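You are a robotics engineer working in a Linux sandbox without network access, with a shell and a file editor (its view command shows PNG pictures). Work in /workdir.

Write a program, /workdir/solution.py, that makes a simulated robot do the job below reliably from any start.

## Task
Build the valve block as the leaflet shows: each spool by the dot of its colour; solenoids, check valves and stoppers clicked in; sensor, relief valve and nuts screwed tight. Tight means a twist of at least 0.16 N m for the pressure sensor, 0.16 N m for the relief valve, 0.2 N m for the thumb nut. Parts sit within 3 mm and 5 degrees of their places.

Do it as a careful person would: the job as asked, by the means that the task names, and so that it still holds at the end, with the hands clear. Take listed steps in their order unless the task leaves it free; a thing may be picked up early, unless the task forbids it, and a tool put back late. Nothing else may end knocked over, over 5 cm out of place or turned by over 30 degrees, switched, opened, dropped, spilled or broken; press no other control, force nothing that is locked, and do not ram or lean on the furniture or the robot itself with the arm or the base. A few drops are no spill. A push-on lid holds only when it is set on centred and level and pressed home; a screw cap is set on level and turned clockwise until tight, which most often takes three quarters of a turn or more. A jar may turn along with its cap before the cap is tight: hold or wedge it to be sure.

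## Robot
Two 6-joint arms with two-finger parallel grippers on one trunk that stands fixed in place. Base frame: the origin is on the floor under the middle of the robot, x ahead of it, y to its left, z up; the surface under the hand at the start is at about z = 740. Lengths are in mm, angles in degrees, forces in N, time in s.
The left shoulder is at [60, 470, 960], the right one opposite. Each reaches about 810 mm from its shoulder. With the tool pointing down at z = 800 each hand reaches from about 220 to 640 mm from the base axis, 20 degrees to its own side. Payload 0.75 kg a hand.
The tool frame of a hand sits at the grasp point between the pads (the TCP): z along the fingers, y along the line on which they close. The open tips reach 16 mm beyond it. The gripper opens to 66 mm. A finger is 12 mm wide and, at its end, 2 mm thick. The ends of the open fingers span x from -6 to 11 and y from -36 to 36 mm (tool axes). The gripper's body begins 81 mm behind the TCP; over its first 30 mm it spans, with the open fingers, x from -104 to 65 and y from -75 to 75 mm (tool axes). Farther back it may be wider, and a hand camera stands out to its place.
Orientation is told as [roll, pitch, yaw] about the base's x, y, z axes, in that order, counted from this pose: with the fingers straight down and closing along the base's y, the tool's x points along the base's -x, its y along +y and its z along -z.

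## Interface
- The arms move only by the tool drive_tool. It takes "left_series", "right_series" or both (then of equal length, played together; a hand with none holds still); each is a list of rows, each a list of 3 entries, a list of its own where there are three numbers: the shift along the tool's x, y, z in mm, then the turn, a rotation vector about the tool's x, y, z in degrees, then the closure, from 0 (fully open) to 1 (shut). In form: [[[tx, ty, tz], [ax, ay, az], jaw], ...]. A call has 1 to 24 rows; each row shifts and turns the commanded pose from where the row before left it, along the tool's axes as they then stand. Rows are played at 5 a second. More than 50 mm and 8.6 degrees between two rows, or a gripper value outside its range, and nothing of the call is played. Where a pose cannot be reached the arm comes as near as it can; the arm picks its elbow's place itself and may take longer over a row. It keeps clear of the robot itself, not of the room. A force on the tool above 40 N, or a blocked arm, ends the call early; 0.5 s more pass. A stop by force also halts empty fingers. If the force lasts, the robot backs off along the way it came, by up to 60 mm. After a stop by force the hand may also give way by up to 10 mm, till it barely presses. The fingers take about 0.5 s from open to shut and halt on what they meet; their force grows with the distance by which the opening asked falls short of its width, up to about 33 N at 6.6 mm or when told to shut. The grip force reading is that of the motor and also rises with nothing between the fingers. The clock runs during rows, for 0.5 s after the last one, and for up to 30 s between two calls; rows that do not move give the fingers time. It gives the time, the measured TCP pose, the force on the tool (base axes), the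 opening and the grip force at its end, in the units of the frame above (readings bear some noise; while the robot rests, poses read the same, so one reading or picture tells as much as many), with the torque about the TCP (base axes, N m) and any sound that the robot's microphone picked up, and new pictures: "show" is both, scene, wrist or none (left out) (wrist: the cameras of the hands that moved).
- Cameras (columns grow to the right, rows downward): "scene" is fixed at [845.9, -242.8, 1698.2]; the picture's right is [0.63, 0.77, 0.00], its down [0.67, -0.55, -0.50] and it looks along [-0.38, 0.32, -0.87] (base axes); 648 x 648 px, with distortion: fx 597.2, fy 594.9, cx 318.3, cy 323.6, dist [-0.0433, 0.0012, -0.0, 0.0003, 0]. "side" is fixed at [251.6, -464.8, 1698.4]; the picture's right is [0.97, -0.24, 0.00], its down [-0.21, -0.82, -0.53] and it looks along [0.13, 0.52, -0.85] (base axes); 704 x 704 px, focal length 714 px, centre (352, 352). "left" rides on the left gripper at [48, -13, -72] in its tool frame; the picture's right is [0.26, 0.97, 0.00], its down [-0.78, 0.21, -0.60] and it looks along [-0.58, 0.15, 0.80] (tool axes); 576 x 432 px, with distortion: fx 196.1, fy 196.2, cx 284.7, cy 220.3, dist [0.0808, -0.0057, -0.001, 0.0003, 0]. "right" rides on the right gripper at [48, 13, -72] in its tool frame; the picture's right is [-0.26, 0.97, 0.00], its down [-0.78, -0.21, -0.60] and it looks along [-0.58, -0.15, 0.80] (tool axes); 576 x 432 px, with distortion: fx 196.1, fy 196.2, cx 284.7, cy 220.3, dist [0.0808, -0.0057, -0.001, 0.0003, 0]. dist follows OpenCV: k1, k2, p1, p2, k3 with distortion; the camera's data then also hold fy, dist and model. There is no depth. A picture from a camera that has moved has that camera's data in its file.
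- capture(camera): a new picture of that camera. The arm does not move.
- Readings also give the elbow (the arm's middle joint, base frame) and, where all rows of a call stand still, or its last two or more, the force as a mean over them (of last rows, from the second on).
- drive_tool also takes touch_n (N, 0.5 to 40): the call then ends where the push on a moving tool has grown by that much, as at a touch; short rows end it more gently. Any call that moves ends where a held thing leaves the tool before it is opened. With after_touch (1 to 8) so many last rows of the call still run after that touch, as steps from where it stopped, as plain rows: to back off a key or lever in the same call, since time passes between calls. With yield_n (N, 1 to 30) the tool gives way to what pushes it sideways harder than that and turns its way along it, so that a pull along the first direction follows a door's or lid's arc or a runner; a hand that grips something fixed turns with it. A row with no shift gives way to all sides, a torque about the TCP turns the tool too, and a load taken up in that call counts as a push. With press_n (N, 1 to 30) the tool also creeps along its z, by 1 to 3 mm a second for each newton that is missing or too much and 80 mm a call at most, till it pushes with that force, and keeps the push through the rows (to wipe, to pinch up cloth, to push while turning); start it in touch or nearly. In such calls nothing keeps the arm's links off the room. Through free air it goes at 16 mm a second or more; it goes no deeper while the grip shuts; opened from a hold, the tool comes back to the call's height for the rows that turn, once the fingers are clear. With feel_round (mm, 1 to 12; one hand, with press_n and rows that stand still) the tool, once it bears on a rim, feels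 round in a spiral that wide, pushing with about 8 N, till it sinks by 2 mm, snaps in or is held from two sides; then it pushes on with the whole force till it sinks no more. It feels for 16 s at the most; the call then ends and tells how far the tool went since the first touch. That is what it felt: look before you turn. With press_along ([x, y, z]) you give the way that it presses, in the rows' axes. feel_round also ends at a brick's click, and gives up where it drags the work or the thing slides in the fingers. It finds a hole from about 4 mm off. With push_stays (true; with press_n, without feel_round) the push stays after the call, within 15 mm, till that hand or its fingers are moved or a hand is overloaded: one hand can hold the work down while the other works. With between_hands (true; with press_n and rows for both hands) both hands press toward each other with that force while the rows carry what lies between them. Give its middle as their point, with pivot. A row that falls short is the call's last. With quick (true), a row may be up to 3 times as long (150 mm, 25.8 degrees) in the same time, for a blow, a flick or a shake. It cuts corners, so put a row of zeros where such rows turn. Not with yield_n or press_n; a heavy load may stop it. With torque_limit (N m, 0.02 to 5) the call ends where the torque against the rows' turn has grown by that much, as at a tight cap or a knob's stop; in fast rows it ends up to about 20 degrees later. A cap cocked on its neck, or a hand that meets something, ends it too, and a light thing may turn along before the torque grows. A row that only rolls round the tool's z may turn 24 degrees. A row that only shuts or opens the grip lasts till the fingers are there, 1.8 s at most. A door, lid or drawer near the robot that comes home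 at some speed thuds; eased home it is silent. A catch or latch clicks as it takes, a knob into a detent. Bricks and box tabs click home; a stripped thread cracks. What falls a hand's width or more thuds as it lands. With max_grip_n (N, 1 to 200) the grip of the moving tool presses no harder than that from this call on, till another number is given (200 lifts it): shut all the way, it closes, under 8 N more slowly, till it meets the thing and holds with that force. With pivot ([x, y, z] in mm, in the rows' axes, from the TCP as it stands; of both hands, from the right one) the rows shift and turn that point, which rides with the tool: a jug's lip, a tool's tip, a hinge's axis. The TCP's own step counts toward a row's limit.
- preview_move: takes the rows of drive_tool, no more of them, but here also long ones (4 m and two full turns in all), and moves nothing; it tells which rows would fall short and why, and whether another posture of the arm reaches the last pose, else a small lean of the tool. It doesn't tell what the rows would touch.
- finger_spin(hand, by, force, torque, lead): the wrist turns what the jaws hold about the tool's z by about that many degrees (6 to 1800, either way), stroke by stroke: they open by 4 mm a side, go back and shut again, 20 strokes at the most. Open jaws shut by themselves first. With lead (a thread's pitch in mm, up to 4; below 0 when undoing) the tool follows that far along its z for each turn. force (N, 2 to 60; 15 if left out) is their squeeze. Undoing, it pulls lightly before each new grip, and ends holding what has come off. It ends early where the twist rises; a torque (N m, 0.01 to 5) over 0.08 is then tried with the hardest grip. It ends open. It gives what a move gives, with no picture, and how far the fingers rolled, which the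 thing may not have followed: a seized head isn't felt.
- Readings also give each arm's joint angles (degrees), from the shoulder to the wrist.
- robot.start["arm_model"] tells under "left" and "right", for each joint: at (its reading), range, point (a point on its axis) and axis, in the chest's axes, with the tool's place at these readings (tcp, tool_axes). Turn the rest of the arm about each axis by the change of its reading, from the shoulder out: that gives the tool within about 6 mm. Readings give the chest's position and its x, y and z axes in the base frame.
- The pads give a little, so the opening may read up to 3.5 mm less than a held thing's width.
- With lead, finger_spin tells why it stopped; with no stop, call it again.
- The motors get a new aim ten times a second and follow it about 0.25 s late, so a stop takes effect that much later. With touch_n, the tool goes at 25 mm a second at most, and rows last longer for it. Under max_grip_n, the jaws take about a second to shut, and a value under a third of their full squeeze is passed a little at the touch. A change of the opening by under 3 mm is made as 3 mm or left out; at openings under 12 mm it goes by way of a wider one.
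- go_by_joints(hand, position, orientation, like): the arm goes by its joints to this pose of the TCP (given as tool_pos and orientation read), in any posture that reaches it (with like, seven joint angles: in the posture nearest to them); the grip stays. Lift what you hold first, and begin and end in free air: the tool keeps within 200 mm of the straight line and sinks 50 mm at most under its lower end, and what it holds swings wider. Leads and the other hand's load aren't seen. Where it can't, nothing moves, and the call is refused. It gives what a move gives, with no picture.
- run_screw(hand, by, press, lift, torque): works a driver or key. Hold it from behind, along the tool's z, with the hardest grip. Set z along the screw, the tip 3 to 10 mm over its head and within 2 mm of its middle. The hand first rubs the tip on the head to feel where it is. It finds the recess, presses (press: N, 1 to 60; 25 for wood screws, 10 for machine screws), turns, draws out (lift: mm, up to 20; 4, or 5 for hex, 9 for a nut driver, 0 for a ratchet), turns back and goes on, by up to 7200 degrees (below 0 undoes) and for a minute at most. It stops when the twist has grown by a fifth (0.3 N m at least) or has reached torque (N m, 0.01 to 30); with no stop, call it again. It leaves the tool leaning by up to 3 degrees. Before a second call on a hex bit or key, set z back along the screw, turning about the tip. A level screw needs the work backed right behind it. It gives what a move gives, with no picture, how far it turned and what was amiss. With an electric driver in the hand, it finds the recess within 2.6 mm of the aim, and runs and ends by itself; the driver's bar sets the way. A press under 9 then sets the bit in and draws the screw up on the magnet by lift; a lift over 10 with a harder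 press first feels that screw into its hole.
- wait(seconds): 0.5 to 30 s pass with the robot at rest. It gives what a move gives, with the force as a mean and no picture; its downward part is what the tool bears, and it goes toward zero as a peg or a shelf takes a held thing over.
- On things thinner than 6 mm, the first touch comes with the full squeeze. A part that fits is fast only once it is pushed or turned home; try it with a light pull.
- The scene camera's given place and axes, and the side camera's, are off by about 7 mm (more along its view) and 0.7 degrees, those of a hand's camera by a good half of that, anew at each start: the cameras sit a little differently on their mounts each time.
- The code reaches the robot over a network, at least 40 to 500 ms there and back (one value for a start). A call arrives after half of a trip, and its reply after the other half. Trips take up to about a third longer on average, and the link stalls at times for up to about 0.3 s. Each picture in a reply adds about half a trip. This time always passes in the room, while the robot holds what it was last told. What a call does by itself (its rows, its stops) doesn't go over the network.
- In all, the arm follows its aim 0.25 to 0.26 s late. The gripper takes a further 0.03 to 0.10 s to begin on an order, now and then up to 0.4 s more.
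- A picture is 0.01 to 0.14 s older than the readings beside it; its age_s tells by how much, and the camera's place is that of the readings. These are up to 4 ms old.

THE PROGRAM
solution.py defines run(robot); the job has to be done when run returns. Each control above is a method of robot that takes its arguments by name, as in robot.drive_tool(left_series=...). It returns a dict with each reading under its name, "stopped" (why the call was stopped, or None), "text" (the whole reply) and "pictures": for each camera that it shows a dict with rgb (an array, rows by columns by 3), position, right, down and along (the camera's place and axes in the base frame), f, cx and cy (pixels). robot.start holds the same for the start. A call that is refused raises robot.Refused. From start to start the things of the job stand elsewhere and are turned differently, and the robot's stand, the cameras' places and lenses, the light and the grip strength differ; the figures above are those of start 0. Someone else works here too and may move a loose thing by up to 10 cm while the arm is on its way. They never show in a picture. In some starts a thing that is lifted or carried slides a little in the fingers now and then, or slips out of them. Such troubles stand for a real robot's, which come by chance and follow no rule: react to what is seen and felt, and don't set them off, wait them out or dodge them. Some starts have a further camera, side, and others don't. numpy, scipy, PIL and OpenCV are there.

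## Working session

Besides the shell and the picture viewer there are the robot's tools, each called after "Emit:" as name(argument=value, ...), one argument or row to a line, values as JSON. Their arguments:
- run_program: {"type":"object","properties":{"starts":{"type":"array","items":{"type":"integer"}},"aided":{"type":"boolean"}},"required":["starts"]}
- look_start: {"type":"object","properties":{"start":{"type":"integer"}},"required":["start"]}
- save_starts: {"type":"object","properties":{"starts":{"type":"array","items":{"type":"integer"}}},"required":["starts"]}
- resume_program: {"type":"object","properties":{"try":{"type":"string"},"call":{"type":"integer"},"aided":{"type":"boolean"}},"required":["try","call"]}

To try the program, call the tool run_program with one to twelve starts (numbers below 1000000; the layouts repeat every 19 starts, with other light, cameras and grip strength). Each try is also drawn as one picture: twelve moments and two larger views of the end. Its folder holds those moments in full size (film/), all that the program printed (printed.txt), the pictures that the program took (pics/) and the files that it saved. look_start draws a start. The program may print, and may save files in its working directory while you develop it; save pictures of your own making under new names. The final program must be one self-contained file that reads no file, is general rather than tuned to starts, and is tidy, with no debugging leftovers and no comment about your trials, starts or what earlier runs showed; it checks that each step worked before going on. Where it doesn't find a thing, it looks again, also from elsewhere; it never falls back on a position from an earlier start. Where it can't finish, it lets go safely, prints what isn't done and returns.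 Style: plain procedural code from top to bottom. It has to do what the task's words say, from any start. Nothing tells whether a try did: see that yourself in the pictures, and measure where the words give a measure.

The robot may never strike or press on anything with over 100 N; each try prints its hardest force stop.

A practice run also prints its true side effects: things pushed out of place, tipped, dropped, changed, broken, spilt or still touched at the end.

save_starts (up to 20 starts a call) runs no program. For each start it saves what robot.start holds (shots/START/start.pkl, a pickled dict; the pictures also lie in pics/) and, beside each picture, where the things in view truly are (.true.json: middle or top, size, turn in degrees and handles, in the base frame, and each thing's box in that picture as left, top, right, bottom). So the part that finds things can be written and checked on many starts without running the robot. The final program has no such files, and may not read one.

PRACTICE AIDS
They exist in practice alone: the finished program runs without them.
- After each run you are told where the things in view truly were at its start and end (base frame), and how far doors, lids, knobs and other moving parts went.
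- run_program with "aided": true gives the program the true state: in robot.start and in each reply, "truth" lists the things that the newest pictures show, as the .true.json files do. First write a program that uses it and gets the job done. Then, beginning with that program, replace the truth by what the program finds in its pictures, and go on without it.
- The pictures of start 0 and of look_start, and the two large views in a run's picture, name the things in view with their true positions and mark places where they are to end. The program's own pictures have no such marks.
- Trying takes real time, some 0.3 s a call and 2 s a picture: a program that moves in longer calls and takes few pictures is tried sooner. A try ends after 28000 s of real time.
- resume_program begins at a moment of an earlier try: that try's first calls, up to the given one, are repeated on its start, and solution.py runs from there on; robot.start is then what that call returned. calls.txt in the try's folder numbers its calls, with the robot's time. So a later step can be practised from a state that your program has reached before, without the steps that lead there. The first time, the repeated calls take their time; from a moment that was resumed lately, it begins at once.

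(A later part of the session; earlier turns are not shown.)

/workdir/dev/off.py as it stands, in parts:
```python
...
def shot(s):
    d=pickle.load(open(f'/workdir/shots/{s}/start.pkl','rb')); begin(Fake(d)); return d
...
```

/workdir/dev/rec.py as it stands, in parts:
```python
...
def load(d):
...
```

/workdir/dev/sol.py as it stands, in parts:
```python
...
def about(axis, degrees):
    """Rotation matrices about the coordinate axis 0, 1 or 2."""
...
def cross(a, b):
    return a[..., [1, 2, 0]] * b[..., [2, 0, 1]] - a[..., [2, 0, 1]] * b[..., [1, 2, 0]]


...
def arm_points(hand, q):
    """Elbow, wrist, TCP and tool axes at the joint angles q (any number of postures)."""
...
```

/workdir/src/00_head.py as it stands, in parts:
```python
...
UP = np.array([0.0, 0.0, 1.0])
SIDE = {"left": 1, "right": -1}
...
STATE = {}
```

Emit:
run_program(
  starts=[0,1,2,3,4,5,6,7,8,9,10,11],
  aided=true,
)

```text
start 0: the program ran to its end; ended at 110 s after 34 calls; force stops 0; side effects: none; picture: runs/006_start0/film.png
truly, at the start (base frame, mm): red spool middle [460.0, 346.0, 768.0], turned -90.0 degrees; blue spool middle [609.0, 486.0, 764.0], turned -44.0 degrees; red spool middle [485.0, 253.0, 764.0], turned -166.0 degrees; blue spool middle [460.0, 404.0, 768.0], turned -90.0 degrees; oil strainer middle [553.0, 138.0, 763.0], turned -94.0 degrees; retaining strap middle [320.0, 100.0, 758.0], turned -90.0 degrees; shift solenoid middle [675.0, 340.0, 754.0], turned -20.0 degrees; shift solenoid middle [277.0, 328.0, 754.0], turned 5.0 degrees; shift solenoid middle [353.0, 258.0, 754.0], turned 97.0 degrees; shift solenoid middle [597.0, 97.0, 754.0], turned -82.0 degrees; check valve middle [363.0, -65.0, 748.0], turned -12.0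 degrees; port stopper middle [542.0, 52.0, 751.0], turned -148.0 degrees; thumb nut middle [305.0, -83.0, 753.0], turned -144.0 degrees; check valve middle [357.0, -234.0, 748.0], turned -83.0 degrees; port stopper middle [344.0, -133.0, 751.0], turned -49.0 degrees; thumb nut middle [351.0, -300.0, 753.0], turned -10.0 degrees
truly, at the end (base frame, mm): red spool middle [460.0, 346.0, 768.0], turned -90.0 degrees; blue spool middle [609.0, 486.0, 764.0], turned -44.0 degrees; red spool middle [485.0, 253.0, 764.0], turned -166.0 degrees; blue spool middle [460.0, 404.0, 768.0], turned -90.0 degrees; oil strainer middle [553.0, 138.0, 763.0], turned -94.0 degrees; retaining strap middle [320.0, 100.0, 758.0], turned -90.0 degrees; shift solenoid middle [675.0, 340.0, 754.0], turned -20.0 degrees; shift solenoid middle [277.0, 328.0, 754.0], turned 5.0 degrees; shift solenoid middle [353.0, 258.0, 754.0], turned 97.0 degrees; shift solenoid middle [597.0, 97.0, 754.0], turned -82.0 degrees; check valve middle [363.0, -65.0, 748.0], turned -12.0 degrees; port stopper middle [542.0, 52.0, 751.0], turned -148.0 degrees; thumb nut middle [305.0, -83.0, 753.0], turned -144.0 degrees; check valve middle [357.0, -234.0, 748.0], turned -83.0 degrees; port stopper middle [344.0, -133.0, 751.0], turned -49.0 degrees; thumb nut middle [351.0, -300.0, 753.0], turned -10.0 degrees
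cpu 6.167843729

start 1: the program ran to its end; ended at 107 s after 32 calls; force stops 0; side effects: none; picture: runs/006_start1/film.png
truly, at the start (base frame, mm): red spool middle [350.0, 332.0, 764.0], turned 164.0 degrees; blue spool middle [370.0, 419.0, 764.0], turned 121.0 degrees; red spool middle [368.0, 186.0, 764.0], turned -119.0 degrees; blue spool middle [353.0, 379.0, 764.0], turned 154.0 degrees; oil strainer middle [675.0, -265.0, 763.0], turned 76.0 degrees; retaining strap middle [370.0, 50.0, 758.0], turned -90.0 degrees; shift solenoid middle [476.0, 512.0, 754.0], turned -144.0 degrees; shift solenoid middle [600.0, 32.0, 754.0], turned -49.0 degrees; shift solenoid middle [628.0, 163.0, 754.0], turned 68.0 degrees; shift solenoid middle [691.0, 484.0, 754.0], turned 23.0 degrees; check valve middle [413.0, -194.0, 748.0], turned 9.0 degrees; port stopper middle [654.0, -91.0, 751.0], turned 47.0 degrees; thumb nut middle [412.0, -35.0, 753.0], turned 58.0 degrees; check valve middle [354.0, -219.0, 748.0], turned 99.0 degrees; port stopper middle [685.0, -328.0, 751.0], turned 32.0 degrees; thumb nut middle [556.0, -380.0, 753.0], turned 92.0 degrees
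truly, at the end (base frame, mm): red spool middle [350.0, 332.0, 764.0], turned 164.0 degrees; blue spool middle [370.0, 419.0, 764.0], turned 121.0 degrees; red spool middle [368.0, 186.0, 764.0], turned -119.0 degrees; blue spool middle [353.0, 379.0, 764.0], turned 154.0 degrees; oil strainer middle [675.0, -265.0, 763.0], turned 76.0 degrees; retaining strap middle [370.0, 50.0, 758.0], turned -90.0 degrees; shift solenoid middle [476.0, 512.0, 754.0], turned -144.0 degrees; shift solenoid middle [600.0, 32.0, 754.0], turned -49.0 degrees; shift solenoid middle [628.0, 163.0, 754.0], turned 68.0 degrees; shift solenoid middle [691.0, 484.0, 754.0], turned 23.0 degrees; check valve middle [413.0, -194.0, 748.0], turned 9.0 degrees; port stopper middle [654.0, -91.0, 751.0], turned 47.0 degrees; thumb nut middle [412.0, -35.0, 753.0], turned 58.0 degrees; check valve middle [354.0, -219.0, 748.0], turned 99.0 degrees; port stopper middle [685.0, -328.0, 751.0], turned 32.0 degrees; thumb nut middle [556.0, -380.0, 753.0], turned 92.0 degrees
cpu 6.030833611

start 2: the program ran to its end; ended at 109 s after 34 calls; force stops 0; side effects: none; picture: runs/006_start2/film.png
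truly, at the start (base frame, mm): red spool middle [377.0, 124.0, 764.0], turned -147.0 degrees; blue spool middle [346.0, 316.0, 764.0], turned -95.0 degrees; red spool middle [362.0, 9.0, 764.0], turned -95.0 degrees; blue spool middle [277.0, 120.0, 764.0], turned 116.0 degrees; oil strainer middle [277.0, -314.0, 763.0], turned 135.0 degrees; retaining strap middle [320.0, -100.0, 758.0], turned -90.0 degrees; shift solenoid middle [539.0, 329.0, 754.0], turned 47.0 degrees; shift solenoid middle [329.0, 134.0, 754.0], turned 102.0 degrees; shift solenoid middle [598.0, -138.0, 754.0], turned 9.0 degrees; shift solenoid middle [556.0, -43.0, 754.0], turned -116.0 degrees; check valve middle [371.0, -250.0, 748.0], turned -98.0 degrees; port stopper middle [319.0, -362.0, 751.0], turned 158.0 degrees; thumb nut middle [489.0, -444.0, 769.0], turned 170.0 degrees; check valve middle [304.0, -244.0, 748.0], turned 11.0 degrees; port stopper middle [362.0, -425.0, 751.0], turned 135.0 degrees; thumb nut middle [519.0, -496.0, 769.0], turned 130.0 degrees
truly, at the end (base frame, mm): red spool middle [377.0, 124.0, 764.0], turned -147.0 degrees; blue spool middle [346.0, 316.0, 764.0], turned -95.0 degrees; red spool middle [362.0, 9.0, 764.0], turned -95.0 degrees; blue spool middle [277.0, 120.0, 764.0], turned 116.0 degrees; oil strainer middle [277.0, -314.0, 763.0], turned 135.0 degrees; retaining strap middle [320.0, -100.0, 758.0], turned -90.0 degrees; shift solenoid middle [539.0, 329.0, 754.0], turned 47.0 degrees; shift solenoid middle [329.0, 134.0, 754.0], turned 102.0 degrees; shift solenoid middle [598.0, -138.0, 754.0], turned 9.0 degrees; shift solenoid middle [556.0, -43.0, 754.0], turned -116.0 degrees; check valve middle [371.0, -250.0, 748.0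], turned -98.0 degrees; port stopper middle [319.0, -362.0, 751.0], turned 158.0 degrees; thumb nut middle [489.0, -444.0, 769.0], turned 170.0 degrees; check valve middle [304.0, -244.0, 748.0], turned 11.0 degrees; port stopper middle [362.0, -425.0, 751.0], turned 135.0 degrees; thumb nut middle [519.0, -496.0, 769.0], turned 130.0 degrees
cpu 6.117283101

start 3: the program ran to its end; ended at 119 s after 34 calls; force stops 0; side effects: none; picture: runs/006_start3/film.png
truly, at the start (base frame, mm): red spool middle [356.0, 313.0, 764.0], turned -62.0 degrees; blue spool middle [485.0, 544.0, 764.0], turned -15.0 degrees; red spool middle [304.0, 273.0, 764.0], turned 112.0 degrees; blue spool middle [428.0, 545.0, 764.0], turned -6.0 degrees; oil strainer middle [612.0, 284.0, 763.0], turned 47.0 degrees; retaining strap middle [370.0, 150.0, 758.0], turned -90.0 degrees; shift solenoid middle [441.0, 631.0, 754.0], turned 91.0 degrees; shift solenoid middle [633.0, 129.0, 754.0], turned -51.0 degrees; shift solenoid middle [427.0, 315.0, 757.0], turned 104.0 degrees; shift solenoid middle [450.0, 456.0, 754.0], turned 140.0 degrees; check valve middle [462.0, -15.0, 748.0], turned 104.0 degrees; port stopper middle [578.0, 32.0, 751.0], turned -22.0 degrees; thumb nut middle [444.0, -57.0, 753.0], turned -19.0 degrees; check valve middle [375.0, -122.0, 748.0], turned -54.0 degrees; port stopper middle [634.0, 26.0, 751.0], turned -88.0 degrees; thumb nut middle [555.0, -210.0, 769.0], turned -164.0 degrees
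truly, at the end (base frame, mm): red spool middle [356.0, 313.0, 764.0], turned -62.0 degrees; blue spool middle [485.0, 544.0, 764.0], turned -15.0 degrees; red spool middle [304.0, 273.0, 764.0], turned 112.0 degrees; blue spool middle [428.0, 545.0, 764.0], turned -6.0 degrees; oil strainer middle [612.0, 284.0, 763.0], turned 47.0 degrees; retaining strap middle [370.0, 150.0, 758.0], turned -90.0 degrees; shift solenoid middle [441.0, 631.0, 754.0], turned 91.0 degrees; shift solenoid middle [427.0, 315.0, 757.0], turned 104.0 degrees; shift solenoid middle [450.0, 456.0, 754.0], turned 140.0 degrees; check valve middle [462.0, -15.0, 748.0], turned 104.0 degrees; port stopper middle [578.0, 32.0, 751.0], turned -22.0 degrees; thumb nut middle [444.0, -57.0, 753.0], turned -19.0 degrees; check valve middle [375.0, -122.0, 748.0], turned -54.0 degrees; thumb nut middle [555.0, -210.0, 769.0], turned -164.0 degrees; pressure sensor middle [626.0, 222.0, 753.0], turned 73.0 degrees; relief valve middle [570.0, -100.0, 773.0], turned -90.0 degrees
cpu 5.897835512

start 4: the program ran to its end; ended at 111 s after 33 calls; force stops 0; side effects: none; picture: runs/006_start4/film.png
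truly, at the start (base frame, mm): red spool middle [272.0, 103.0, 764.0], turned -126.0 degrees; blue spool middle [424.0, 271.0, 764.0], turned 86.0 degrees; red spool middle [346.0, 5.0, 764.0], turned -130.0 degrees; blue spool middle [203.0, 75.0, 764.0], turned -33.0 degrees; oil strainer middle [559.0, -85.0, 763.0], turned -75.0 degrees; retaining strap middle [270.0, -150.0, 758.0], turned -90.0 degrees; shift solenoid middle [293.0, 239.0, 754.0], turned -166.0 degrees; shift solenoid middle [523.0, 78.0, 754.0], turned -124.0 degrees; shift solenoid middle [533.0, 165.0, 754.0], turned 161.0 degrees; shift solenoid middle [519.0, -33.0, 754.0], turned -70.0 degrees; check valve middle [369.0, -412.0, 748.0], turned 75.0 degrees; port stopper middle [641.0, -456.0, 751.0], turned -108.0 degrees; thumb nut middle [504.0, -291.0, 753.0], turned -134.0 degrees; check valve middle [374.0, -476.0, 748.0], turned 86.0 degrees; port stopper middle [292.0, -391.0, 751.0], turned -116.0 degrees; thumb nut middle [428.0, -491.0, 769.0], turned -41.0 degrees
truly, at the end (base frame, mm): red spool middle [272.0, 103.0, 764.0], turned -126.0 degrees; blue spool middle [424.0, 271.0, 764.0], turned 86.0 degrees; red spool middle [346.0, 5.0, 764.0], turned -130.0 degrees; blue spool middle [203.0, 75.0, 764.0], turned -33.0 degrees; oil strainer middle [559.0, -85.0, 763.0], turned -75.0 degrees; retaining strap middle [270.0, -150.0, 758.0], turned -90.0 degrees; shift solenoid middle [293.0, 239.0, 754.0], turned -166.0 degrees; shift solenoid middle [523.0, 78.0, 754.0], turned -124.0 degrees; shift solenoid middle [533.0, 165.0, 754.0], turned 161.0 degrees; shift solenoid middle [519.0, -33.0, 754.0], turned -70.0 degrees; check valve middle [369.0, -412.0, 748.0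], turned 75.0 degrees; port stopper middle [641.0, -456.0, 751.0], turned -108.0 degrees; thumb nut middle [504.0, -291.0, 753.0], turned -134.0 degrees; check valve middle [374.0, -476.0, 748.0], turned 86.0 degrees; port stopper middle [292.0, -391.0, 751.0], turned -116.0 degrees; thumb nut middle [428.0, -491.0, 769.0], turned -41.0 degrees
cpu 5.979312437

start 5: the program ran to its end; ended at 117 s after 35 calls; force stops 0; side effects: none; picture: runs/006_start5/film.png
truly, at the start (base frame, mm): red spool middle [270.0, 344.0, 764.0], turned -62.0 degrees; blue spool middle [340.0, 469.0, 764.0], turned -165.0 degrees; red spool middle [365.0, 360.0, 764.0], turned -120.0 degrees; blue spool middle [381.0, 409.0, 764.0], turned 107.0 degrees; oil strainer middle [624.0, 175.0, 763.0], turned 9.0 degrees; retaining strap middle [320.0, 200.0, 758.0], turned -90.0 degrees; shift solenoid middle [621.0, 457.0, 754.0], turned -51.0 degrees; shift solenoid middle [566.0, 178.0, 754.0], turned -59.0 degrees; shift solenoid middle [565.0, 286.0, 754.0], turned -17.0 degrees; shift solenoid middle [276.0, 443.0, 754.0], turned 121.0 degrees; check valve middle [421.0, 33.0, 748.0], turned -112.0 degrees; port stopper middle [617.0, -66.0, 751.0], turned 166.0 degrees; thumb nut middle [469.0, -192.0, 769.0], turned -157.0 degrees; check valve middle [519.0, -50.0, 759.0], turned 80.0 degrees; port stopper middle [261.0, 132.0, 751.0], turned -178.0 degrees; thumb nut middle [478.0, -248.0, 753.0], turned 114.0 degrees
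truly, at the end (base frame, mm): red spool middle [270.0, 344.0, 764.0], turned -62.0 degrees; blue spool middle [340.0, 469.0, 764.0], turned -165.0 degrees; red spool middle [365.0, 360.0, 764.0], turned -120.0 degrees; blue spool middle [381.0, 409.0, 764.0], turned 107.0 degrees; oil strainer middle [624.0, 175.0, 763.0], turned 9.0 degrees; retaining strap middle [320.0, 200.0, 758.0], turned -90.0 degrees; shift solenoid middle [621.0, 457.0, 754.0], turned -51.0 degrees; shift solenoid middle [565.0, 286.0, 754.0], turned -17.0 degrees; shift solenoid middle [276.0, 443.0, 754.0], turned 121.0 degrees; check valve middle [421.0, 33.0, 748.0], turned -112.0 degrees; port stopper middle [617.0, -66.0, 751.0], turned 166.0 degrees; thumb nut middle [469.0, -192.0, 769.0], turned -157.0 degrees; check valve middle [519.0, -50.0, 759.0], turned 80.0 degrees; port stopper middle [261.0, 132.0, 751.0], turned -178.0 degrees; thumb nut middle [478.0, -248.0, 753.0], turned 114.0 degrees; pressure sensor middle [570.0, 12.0, 756.0], turned 56.0 degrees
cpu 5.930212573

start 6: the program ran to its end; ended at 100 s after 33 calls; force stops 0; side effects: none; picture: runs/006_start6/film.png
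truly, at the start (base frame, mm): red spool middle [353.0, 356.0, 764.0], turned -17.0 degrees; blue spool middle [372.0, 556.0, 764.0], turned -135.0 degrees; red spool middle [388.0, 295.0, 764.0], turned -86.0 degrees; blue spool middle [361.0, 409.0, 764.0], turned 171.0 degrees; oil strainer middle [590.0, -241.0, 763.0], turned 7.0 degrees; retaining strap middle [320.0, 100.0, 758.0], turned -90.0 degrees; shift solenoid middle [367.0, 231.0, 754.0], turned 88.0 degrees; shift solenoid middle [581.0, 360.0, 754.0], turned -48.0 degrees; shift solenoid middle [584.0, 302.0, 754.0], turned -31.0 degrees; shift solenoid middle [314.0, 284.0, 754.0], turned 77.0 degrees; check valve middle [458.0, -130.0, 759.0], turned -90.0 degrees; port stopper middle [338.0, -223.0, 751.0], turned -70.0 degrees; thumb nut middle [396.0, -126.0, 753.0], turned -20.0 degrees; check valve middle [416.0, -214.0, 748.0], turned -135.0 degrees; port stopper middle [702.0, -274.0, 751.0], turned -106.0 degrees; thumb nut middle [555.0, -338.0, 753.0], turned 18.0 degrees
truly, at the end (base frame, mm): red spool middle [353.0, 356.0, 764.0], turned -17.0 degrees; blue spool middle [372.0, 556.0, 764.0], turned -135.0 degrees; red spool middle [388.0, 295.0, 764.0], turned -86.0 degrees; blue spool middle [361.0, 409.0, 764.0], turned 171.0 degrees; oil strainer middle [590.0, -241.0, 763.0], turned 7.0 degrees; retaining strap middle [320.0, 100.0, 758.0], turned -90.0 degrees; shift solenoid middle [367.0, 231.0, 754.0], turned 88.0 degrees; shift solenoid middle [581.0, 360.0, 754.0], turned -48.0 degrees; shift solenoid middle [584.0, 302.0, 754.0], turned -31.0 degrees; shift solenoid middle [314.0, 284.0, 754.0], turned 77.0 degrees; check valve middle [458.0, -130.0, 759.0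], turned -90.0 degrees; port stopper middle [338.0, -223.0, 751.0], turned -70.0 degrees; thumb nut middle [396.0, -126.0, 753.0], turned -20.0 degrees; check valve middle [416.0, -214.0, 748.0], turned -135.0 degrees; port stopper middle [702.0, -274.0, 751.0], turned -106.0 degrees; thumb nut middle [555.0, -338.0, 753.0], turned 18.0 degrees
cpu 6.233825113

start 7: the program ran to its end; ended at 113 s after 32 calls; force stops 0; side effects: none; picture: runs/006_start7/film.png
truly, at the start (base frame, mm): red spool middle [394.0, 100.0, 764.0], turned -50.0 degrees; blue spool middle [368.0, 393.0, 764.0], turned 112.0 degrees; red spool middle [336.0, 183.0, 764.0], turned 121.0 degrees; blue spool middle [437.0, 148.0, 764.0], turned -3.0 degrees; oil strainer middle [398.0, -191.0, 763.0], turned 37.0 degrees; retaining strap middle [370.0, -50.0, 758.0], turned -90.0 degrees; shift solenoid middle [334.0, 103.0, 754.0], turned 151.0 degrees; shift solenoid middle [611.0, -12.0, 754.0], turned -48.0 degrees; shift solenoid middle [619.0, -160.0, 754.0], turned -137.0 degrees; shift solenoid middle [625.0, 370.0, 754.0], turned 86.0 degrees; check valve middle [306.0, -176.0, 748.0], turned 150.0 degrees; port stopper middle [671.0, -258.0, 751.0], turned -118.0 degrees; thumb nut middle [467.0, -337.0, 753.0], turned -24.0 degrees; check valve middle [378.0, -304.0, 748.0], turned -79.0 degrees; port stopper middle [546.0, -200.0, 755.0], turned 142.0 degrees; thumb nut middle [592.0, -438.0, 769.0], turned 104.0 degrees
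truly, at the end (base frame, mm): red spool middle [394.0, 100.0, 764.0], turned -50.0 degrees; blue spool middle [368.0, 393.0, 764.0], turned 112.0 degrees; red spool middle [336.0, 183.0, 764.0], turned 121.0 degrees; blue spool middle [437.0, 148.0, 764.0], turned -3.0 degrees; oil strainer middle [398.0, -191.0, 763.0], turned 37.0 degrees; retaining strap middle [370.0, -50.0, 758.0], turned -90.0 degrees; shift solenoid middle [334.0, 103.0, 754.0], turned 151.0 degrees; shift solenoid middle [611.0, -12.0, 754.0], turned -48.0 degrees; shift solenoid middle [619.0, -160.0, 754.0], turned -137.0 degrees; shift solenoid middle [625.0, 370.0, 754.0], turned 86.0 degrees; check valve middle [306.0, -176.0, 748.0], turned 150.0 degrees; port stopper middle [671.0, -258.0, 751.0], turned -118.0 degrees; thumb nut middle [467.0, -337.0, 753.0], turned -24.0 degrees; check valve middle [378.0, -304.0, 748.0], turned -79.0 degrees; port stopper middle [546.0, -200.0, 755.0], turned 142.0 degrees; thumb nut middle [592.0, -438.0, 769.0], turned 104.0 degrees
cpu 6.004151665

start 8: the program ran to its end; ended at 100 s after 32 calls; force stops 0; side effects: none; picture: runs/006_start8/film.png
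truly, at the start (base frame, mm): red spool middle [291.0, 252.0, 764.0], turned 92.0 degrees; blue spool middle [455.0, 529.0, 764.0], turned 20.0 degrees; red spool middle [390.0, 274.0, 764.0], turned 11.0 degrees; blue spool middle [320.0, 383.0, 764.0], turned -161.0 degrees; oil strainer middle [406.0, -305.0, 763.0], turned -53.0 degrees; retaining strap middle [319.0, 100.0, 758.0], turned -88.0 degrees; shift solenoid middle [564.0, 85.0, 754.0], turned 29.0 degrees; shift solenoid middle [368.0, 521.0, 754.0], turned 87.0 degrees; shift solenoid middle [343.0, 214.0, 754.0], turned -172.0 degrees; shift solenoid middle [338.0, 300.0, 754.0], turned 107.0 degrees; check valve middle [371.0, -37.0, 748.0], turned 63.0 degrees; port stopper middle [347.0, -260.0, 751.0], turned 9.0 degrees; thumb nut middle [477.0, -198.0, 769.0], turned 129.0 degrees; check valve middle [293.0, -189.0, 748.0], turned 53.0 degrees; port stopper middle [559.0, -215.0, 751.0], turned 140.0 degrees; thumb nut middle [546.0, -38.0, 753.0], turned -112.0 degrees
truly, at the end (base frame, mm): red spool middle [291.0, 252.0, 764.0], turned 92.0 degrees; blue spool middle [455.0, 529.0, 764.0], turned 20.0 degrees; red spool middle [390.0, 274.0, 764.0], turned 11.0 degrees; blue spool middle [320.0, 383.0, 764.0], turned -161.0 degrees; oil strainer middle [406.0, -305.0, 763.0], turned -53.0 degrees; retaining strap middle [319.0, 100.0, 758.0], turned -88.0 degrees; shift solenoid middle [564.0, 85.0, 754.0], turned 29.0 degrees; shift solenoid middle [368.0, 521.0, 754.0], turned 87.0 degrees; shift solenoid middle [343.0, 214.0, 754.0], turned -172.0 degrees; shift solenoid middle [338.0, 300.0, 754.0], turned 107.0 degrees; check valve middle [371.0, -37.0, 748.0], turned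 63.0 degrees; port stopper middle [347.0, -260.0, 751.0], turned 9.0 degrees; thumb nut middle [477.0, -198.0, 769.0], turned 129.0 degrees; check valve middle [293.0, -189.0, 748.0], turned 53.0 degrees; port stopper middle [559.0, -215.0, 751.0], turned 140.0 degrees; thumb nut middle [546.0, -38.0, 753.0], turned -112.0 degrees
cpu 5.9611545

start 9: the program ran to its end; ended at 103 s after 33 calls; force stops 0; side effects: none; picture: runs/006_start9/film.png
truly, at the start (base frame, mm): red spool middle [381.0, 208.0, 764.0], turned 73.0 degrees; blue spool middle [392.0, 436.0, 764.0], turned -103.0 degrees; red spool middle [510.0, 238.0, 768.0], turned -90.0 degrees; blue spool middle [453.0, 342.0, 764.0], turned 123.0 degrees; oil strainer middle [324.0, -359.0, 763.0], turned 111.0 degrees; retaining strap middle [370.0, 50.0, 758.0], turned -90.0 degrees; shift solenoid middle [328.0, 440.0, 754.0], turned -133.0 degrees; shift solenoid middle [615.0, 256.0, 754.0], turned -2.0 degrees; shift solenoid middle [450.0, 210.0, 757.0], turned -165.0 degrees; shift solenoid middle [741.0, 422.0, 754.0], turned 35.0 degrees; check valve middle [467.0, -194.0, 748.0], turned -122.0 degrees; port stopper middle [422.0, -202.0, 751.0], turned 151.0 degrees; thumb nut middle [533.0, -183.0, 769.0], turned -46.0 degrees; check valve middle [508.0, -228.0, 759.0], turned -90.0 degrees; port stopper middle [368.0, -92.0, 751.0], turned 162.0 degrees; thumb nut middle [372.0, -180.0, 753.0], turned 172.0 degrees
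truly, at the end (base frame, mm): red spool middle [381.0, 208.0, 764.0], turned 73.0 degrees; blue spool middle [392.0, 436.0, 764.0], turned -103.0 degrees; red spool middle [510.0, 238.0, 768.0], turned -90.0 degrees; blue spool middle [453.0, 342.0, 764.0], turned 123.0 degrees; oil strainer middle [324.0, -359.0, 763.0], turned 111.0 degrees; retaining strap middle [370.0, 50.0, 758.0], turned -90.0 degrees; shift solenoid middle [328.0, 440.0, 754.0], turned -133.0 degrees; shift solenoid middle [615.0, 256.0, 754.0], turned -2.0 degrees; shift solenoid middle [450.0, 210.0, 757.0], turned -165.0 degrees; shift solenoid middle [741.0, 422.0, 754.0], turned 35.0 degrees; check valve middle [467.0, -194.0, 748.0], turned -122.0 degrees; port stopper middle [422.0, -202.0, 751.0], turned 151.0 degrees; thumb nut middle [533.0, -183.0, 769.0], turned -46.0 degrees; check valve middle [508.0, -228.0, 759.0], turned -90.0 degrees; port stopper middle [368.0, -92.0, 751.0], turned 162.0 degrees; thumb nut middle [372.0, -180.0, 753.0], turned 172.0 degrees
cpu 5.712129227

start 10: the program ran to its end; ended at 104 s after 34 calls; force stops 0; side effects: none; picture: runs/006_start10/film.png
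truly, at the start (base frame, mm): red spool middle [341.0, 62.0, 764.0], turned -148.0 degrees; blue spool middle [373.0, 256.0, 764.0], turned -48.0 degrees; red spool middle [267.0, -10.0, 764.0], turned -67.0 degrees; blue spool middle [521.0, 231.0, 764.0], turned 88.0 degrees; oil strainer middle [348.0, -210.0, 759.0], turned 89.0 degrees; retaining strap middle [320.0, -200.0, 758.0], turned -90.0 degrees; shift solenoid middle [708.0, 148.0, 754.0], turned -29.0 degrees; shift solenoid middle [598.0, -131.0, 754.0], turned 100.0 degrees; shift solenoid middle [559.0, -239.0, 754.0], turned 18.0 degrees; shift solenoid middle [611.0, 136.0, 754.0], turned 161.0 degrees; check valve middle [402.0, -356.0, 748.0], turned -40.0 degrees; port stopper middle [382.0, -532.0, 751.0], turned -44.0 degrees; thumb nut middle [574.0, -322.0, 753.0], turned 31.0 degrees; check valve middle [458.0, -478.0, 759.0], turned -90.0 degrees; port stopper middle [343.0, -408.0, 751.0], turned 29.0 degrees; thumb nut middle [313.0, -358.0, 753.0], turned 30.0 degrees
truly, at the end (base frame, mm): red spool middle [341.0, 62.0, 764.0], turned -148.0 degrees; blue spool middle [373.0, 256.0, 764.0], turned -48.0 degrees; red spool middle [267.0, -10.0, 764.0], turned -67.0 degrees; blue spool middle [521.0, 231.0, 764.0], turned 88.0 degrees; oil strainer middle [348.0, -210.0, 759.0], turned 89.0 degrees; retaining strap middle [320.0, -200.0, 758.0], turned -90.0 degrees; shift solenoid middle [708.0, 148.0, 754.0], turned -29.0 degrees; shift solenoid middle [598.0, -131.0, 754.0], turned 100.0 degrees; shift solenoid middle [559.0, -239.0, 754.0], turned 18.0 degrees; shift solenoid middle [611.0, 136.0, 754.0], turned 161.0 degrees; check valve middle [402.0, -356.0, 748.0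], turned -40.0 degrees; port stopper middle [382.0, -532.0, 751.0], turned -44.0 degrees; thumb nut middle [574.0, -322.0, 753.0], turned 31.0 degrees; check valve middle [458.0, -478.0, 759.0], turned -90.0 degrees; port stopper middle [343.0, -408.0, 751.0], turned 29.0 degrees; thumb nut middle [313.0, -358.0, 753.0], turned 30.0 degrees
cpu 5.953392614

start 11: the program ran to its end; ended at 105 s after 34 calls; force stops 0; side effects: none; picture: runs/006_start11/film.png
truly, at the start (base frame, mm): red spool middle [355.0, 233.0, 764.0], turned 95.0 degrees; blue spool middle [460.0, 462.0, 768.0], turned -90.0 degrees; red spool middle [469.0, 242.0, 760.0], turned 72.0 degrees; blue spool middle [414.0, 472.0, 764.0], turned 36.0 degrees; oil strainer middle [635.0, 148.0, 763.0], turned 77.0 degrees; retaining strap middle [320.0, 100.0, 758.0], turned -90.0 degrees; shift solenoid middle [469.0, 588.0, 754.0], turned -18.0 degrees; shift solenoid middle [294.0, 282.0, 754.0], turned -9.0 degrees; shift solenoid middle [571.0, 155.0, 754.0], turned 97.0 degrees; shift solenoid middle [292.0, 364.0, 754.0], turned 102.0 degrees; check valve middle [354.0, -107.0, 748.0], turned 115.0 degrees; port stopper middle [624.0, -95.0, 751.0], turned -15.0 degrees; thumb nut middle [418.0, -345.0, 753.0], turned 163.0 degrees; check valve middle [303.0, -159.0, 748.0], turned 73.0 degrees; port stopper middle [400.0, -120.0, 751.0], turned -164.0 degrees; thumb nut middle [605.0, -260.0, 753.0], turned 168.0 degrees
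truly, at the end (base frame, mm): red spool middle [355.0, 233.0, 764.0], turned 95.0 degrees; blue spool middle [460.0, 462.0, 768.0], turned -90.0 degrees; red spool middle [469.0, 242.0, 760.0], turned 72.0 degrees; blue spool middle [414.0, 472.0, 764.0], turned 36.0 degrees; oil strainer middle [635.0, 148.0, 763.0], turned 77.0 degrees; retaining strap middle [320.0, 100.0, 758.0], turned -90.0 degrees; shift solenoid middle [469.0, 588.0, 754.0], turned -18.0 degrees; shift solenoid middle [294.0, 282.0, 754.0], turned -9.0 degrees; shift solenoid middle [571.0, 155.0, 754.0], turned 97.0 degrees; shift solenoid middle [292.0, 364.0, 754.0], turned 102.0 degrees; check valve middle [354.0, -107.0, 748.0], turned 115.0 degrees; port stopper middle [624.0, -95.0, 751.0], turned -15.0 degrees; thumb nut middle [418.0, -345.0, 753.0], turned 163.0 degrees; check valve middle [303.0, -159.0, 748.0], turned 73.0 degrees; port stopper middle [400.0, -120.0, 751.0], turned -164.0 degrees; thumb nut middle [605.0, -260.0, 753.0], turned 168.0 degrees
cpu 5.906686544
```

```bash
cd /workdir; cat runs/006_start7/log.txt | cut -c1-200 | tail -42; cat > t13.py <<'E'
from dev.off import *
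shot(0)
X=[];per={}
for s in range(12):
    A,S=pickle.load(open(f'runs/006_start{s}/cal.pkl','rb')); B=S['fixture']['block']; print(s,B,S['fixture']['short tray']-B,S['fixture']['long tray']-B)
    for h,b,o,r,rest,st in pickle.load(open(f'runs/006_start{s}/lags.pkl','rb')):
        if rest and not st: X.append((s,h,b,o,r,A[h]['error'][:6]))
def feats(h,q):
    e,w,p,ax=arm_points(h,q); sh=STATE['shoulder'][h]; s=-SIDE[h]
    m=about(2,s*q[0]); a2=m[:,1]; m=m@about(1,q[1]+q[2]-90); a4=s*m[:,0]; a5=(m@about(0,s*q[3]))[:,1]; a6=s*ax[:,2]
    com=w+ax@[0,0,80]
    tq=lambda a,o,c: np.cross(c-o,-UP)@a/300
    return np.array([0,tq(a2,sh,com)+.6*tq(a2,sh,(e+w)/2)+.5*tq(a2,sh,(e+sh)/2),tq(a2,e,com)+.6*tq(a2,e,(e+w)/2),tq(a4,w,com),tq(a5,w,com),tq(a6,w,com+ax@[-20,0,0])])
F=np.array([feats(h,r) for s,h,b,o,r,e in X]); lag=np.array([r-o for s,h,b,o,r,e in X]); d=np.array([o-b for s,h,b,o,r,e in X]); G=np.array([s*2+(h=='left') for s,h,*_ in X])
for j in range(6):
    k=np.abs(d[:,j])>3; w=np.sign(d[k,j]); M=np.stack([np.ones(k.sum()),F[k,j],w,w*np.abs(F[k,j])],1)
    c=np.linalg.lstsq(M,lag[k,j],rcond=None)[0]; r=lag[k,j]-M@c
    gm=np.array([r[G[k]==g].mean() for g in range(24)]); gw=np.array([(r*w)[G[k]==g].mean() for g in range(24)])
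    print(j,k.sum(),c,'res',r.std().round(2),'F',F[k,j].mean().round(2),F[k,j].std().round(2),'group mean sd',gm.std().round(2),'band sd',gw.std().round(2),'within',(r-gm[G[k]]-w*gw[G[k]]).std().round(2), 'corr dist',np.corrcoef(r*w,np.abs(d[k,j])/np.abs(d[k]).max(1))[0,1].round(2))
E
python3 t13.py
```

```text
[6|8] scene block True
[6|8] scene long tray True
[6|8] scene short tray True
[6|8] side block True
[6|8] side long tray True
[6|8] side short tray True
[6|8] [ 2.57  2.08  9.27  1.72  1.01 20.69] {'block': array([496.29, -51.1 , 797.66,   0.02]), 'long tray': array([ 541.34, -331.23,  757.12,   -0.01]), 'short tray': array([540.28, 270.8 , 756.22,  -
[7|15] left [51. 49. 30. -2. 81.  6.] [True, False] [20.84  0.23] [ 0.53 -0.11 -0.08 -1.53 -0.79 -0.46  0.55 -0.56 -0.08 -0.02 -0.02  0.01] 0.21074795722961426
[8|21] left [  62.   24.   91.  -36.   35. -124.] [True, True] [0.67 1.35] [ 0.47 -0.1  -0.07 -1.55 -0.64 -0.54  1.36 -1.2  -0.51  0.02 -0.14  0.01] 0.13018345832824707
[9|27] left [  5.   5. 125.  57.  29. -85.] [False, False, True] [1.41 0.61] [ 0.62 -0.28  0.06 -1.65 -0.48 -0.4   0.88 -1.21  0.71 -0.03 -0.11  0.01] 0.16359639167785645
[10|30] left [ 38.  28.  81.  35.  43. -57.] [True, False] [0.49 0.56] [ 0.58 -0.22  0.03 -1.56 -0.49 -0.48  0.72 -1.16  0.25 -0.05 -0.05  0.01] 0.12903618812561035
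[11|34] left [22. 39. 54. -0. 87.  7.] [True] [0.58 0.43] [ 0.56 -0.24  0.03 -1.54 -0.47 -0.52  0.68 -1.14  0.51 -0.07 -0.04  0.01] 0.08363199234008789
[12|36] left [ 60.  25.  85. -31.  38.  49.] [True, True] [1.21 0.56] [ 0.53 -0.2   0.04 -1.48 -0.43 -0.6   0.64 -1.43 -0.4  -0.15  0.04  0.01] 0.11685729026794434
[13|42] left [ 37.  25.  89.  39.  39. 117.] [True, False] [0.66 1.11] [ 0.58 -0.12 -0.03 -1.49 -0.4  -0.52  0.65 -1.61 -0.84 -0.18  0.03  0.01] 0.14965009689331055
[15|50] right [43. 51. 35.  0. 84. -2.] [True, False] [1.13 0.38] [ 1.26 -0.16 -0.16 -1.26 -2.06  0.65  0.81  1.55  0.2   0.04 -0.05 -0.  ] 0.2542259693145752
[16|56] right [  55.   10.  113.  -39.   25. -124.] [True, True] [0.54 0.43] [ 0.85 -0.03  0.08 -1.16 -2.29  0.   -4.79  4.25 -1.82 -0.18  0.03 -0.03] 0.1720411777496338
[17|62] right [ -5.   5. 125.  57.  36. -94.] [False, True, False] [0.79 3.52] [ 0.74  0.3  -0.15 -0.95 -2.44 -0.17 -3.85  4.25 -3.95 -0.22 -0.11 -0.03] 0.2050180435180664
[18|65] right [ 31.  27.  90.  44.  40. -73.] [True, False] [3.87 1.55] [ 0.73  0.33 -0.15 -0.94 -2.41 -0.17 -4.33  4.47 -3.93 -0.14  0.01 -0.03] 0.18538475036621094
[19|69] right [16. 34. 63.  0. 84.  1.] [True] [1.72 5.7 ] [ 0.71  0.17  0.03 -0.83 -2.45 -0.27 -4.28  4.03 -3.43 -0.2   0.09 -0.03] 0.08955001831054688
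[20|72] right [ 65.  25.  85. -43.  58.  84.] [True, True] [1.06 1.41] [ 0.69  0.38 -0.2  -0.89 -2.42 -0.36 -4.41  4.73 -4.18 -0.11  0.06 -0.04] 0.191298246383667
[21|77] right [ 33.  10. 113.  41.  26. 121.] [True, False] [1.65 2.21] [ 0.67  0.34 -0.16 -0.85 -2.47 -0.46 -4.49  4.68 -3.79 -0.15  0.11 -0.04] 0.14535975456237793
[22|82] {'block': array([500.  , -46.15, 796.66,   0.49]), 'long tray': array([ 547.52, -326.09,  755.99,    0.46]), 'short tray': array([542.46, 287.22, 756.64,   0.49])} [ 1.02  0.71  0.48  1.54  1.
[22|82] cover 25.686314452038353 right [ -8.78  13.01 103.93  -3.02  82.85  -7.88] 0.6605504587155964
[22|82] cover 24.816101440153375 left [ 17.09   3.32 117.37 -20.83  66.85 -63.37] 0.6399082568807339
[22|82] cover 13.635988946961994 right [ -6.48  39.34  60.52  -2.25 100.02  -6.48] 0.6238532110091743
[22|82] cover 12.305826589184296 left [13.1  39.03 62.37 -6.77 54.37 15.87] 0.5642201834862385
[22|82] cover 11.602443581103438 left [ 24.56  15.03 100.94  -6.91  82.92 -18.44] 0.5344036697247706
[22|82] cover 9.36021005148495 right [ 22.17  46.26  49.11 -10.44  61.67  25.26] 0.463302752293578
[22|82] cover 7.003383749801418 right [ -6.84   1.21 120.06  22.39  63.07  72.15] 0.4197247706422018
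[22|82] cover 4.493149205481359 left [  4.42  12.44 104.78   1.52  82.73   3.96] 0.3646788990825688
[22|82] cover 3.6949957813517322 right [ -0.02  41.72  57.49 -19.43  63.88  50.99] 0.30045871559633025
[23|84] left [False]
[24|87] left [True]
[25|90] left []
[26|94] left [True]
[28|100] right [False]
[29|102] right [False]
[30|105] right []
[31|109] right []
[32|113] [ 1.01  0.72  0.46  1.51  1.04 34.21  2.11  0.91  1.48  0.74  0.74  0.64  1.13  1.29  1.05  1.33  1.17  0.69  4.37  1.85  5.53  1.23  1.72  2.31  0.72  0.45] {'block': array([500.11, -46.2 , 
0 [448.74 101.23 796.73   0.34] [ 42.84 275.41 -39.44  -0.01] [  46.47 -279.03  -40.16   -0.06]
1 [502.16  45.88 796.81  -0.5 ] [ 47.65 274.74 -40.26   0.01] [  42.46 -280.33  -40.53   -0.06]
2 [441.79 -97.28 796.62   0.61] [ 42.48 275.53 -40.06   0.01] [  48.62 -279.25  -41.09   -0.  ]
3 [500.92 155.84 796.92   0.58] [ 42.19 275.57 -40.02   0.02] [  48.04 -278.94  -40.04   -0.08]
4 [ 402.93 -146.2   797.29    0.49] [ 42.57 275.54 -40.11   0.04] [  47.63 -278.93  -41.32   -0.09]
5 [445.59 199.32 796.03   0.1 ] [ 44.26 275.52 -39.92  -0.04] [  45.45 -279.67  -40.77   -0.08]
6 [447.54  94.01 796.59  -0.84] [ 49.25 274.82 -40.1   -0.02] [  40.8  -279.99  -40.82   -0.06]
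7 [500.11 -46.2  796.71   0.46] [ 42.54 333.45 -40.01  -0.01] [  47.44 -279.99  -40.72   -0.03]
8 [446.42  99.65 797.12   0.  ] [ 44.59 275.21 -40.     0.03] [  45.67 -279.7   -40.98    0.02]
9 [494.31  50.9  796.81   0.14] [ 43.71 275.08 -40.13  -0.06] [  44.87 -279.17  -39.73   -0.09]
10 [ 451.44 -197.72  795.93    0.22] [ 43.53 274.87 -40.08  -0.  ] [  45.67 -279.94  -40.41    0.07]
11 [445.27  95.72 796.96  -0.57] [ 47.75 274.55 -39.98  -0.02] [  42.19 -279.99  -40.25   -0.05]
0 262 [ 0.03  0.   -0.13  0.  ] res 0.22 F 0.0 0.0 group mean sd 0.07 band sd 0.07 within 0.2 corr dist 0.39
1 256 [ 0.05  0.44 -0.11 -0.25] res 0.32 F 2.23 0.66 group mean sd 0.1 band sd 0.09 within 0.3 corr dist 0.07
2 260 [-0.31  0.75 -0.64  0.17] res 0.62 F 1.22 0.12 group mean sd 0.22 band sd 0.18 within 0.57 corr dist 0.06
3 233 [-0.01  2.27 -0.06 -0.32] res 0.25 F 0.01 0.08 group mean sd 0.06 band sd 0.08 within 0.23 corr dist -0.08
4 232 [-0.02  1.51 -0.13  0.76] res 0.32 F 0.02 0.07 group mean sd 0.14 band sd 0.08 within 0.28 corr dist -0.07
5 263 [-0.01 24.21 -0.28 18.8 ] res 0.33 F 0.0 0.0 group mean sd 0.08 band sd 0.1 within 0.31 corr dist -0.1
```

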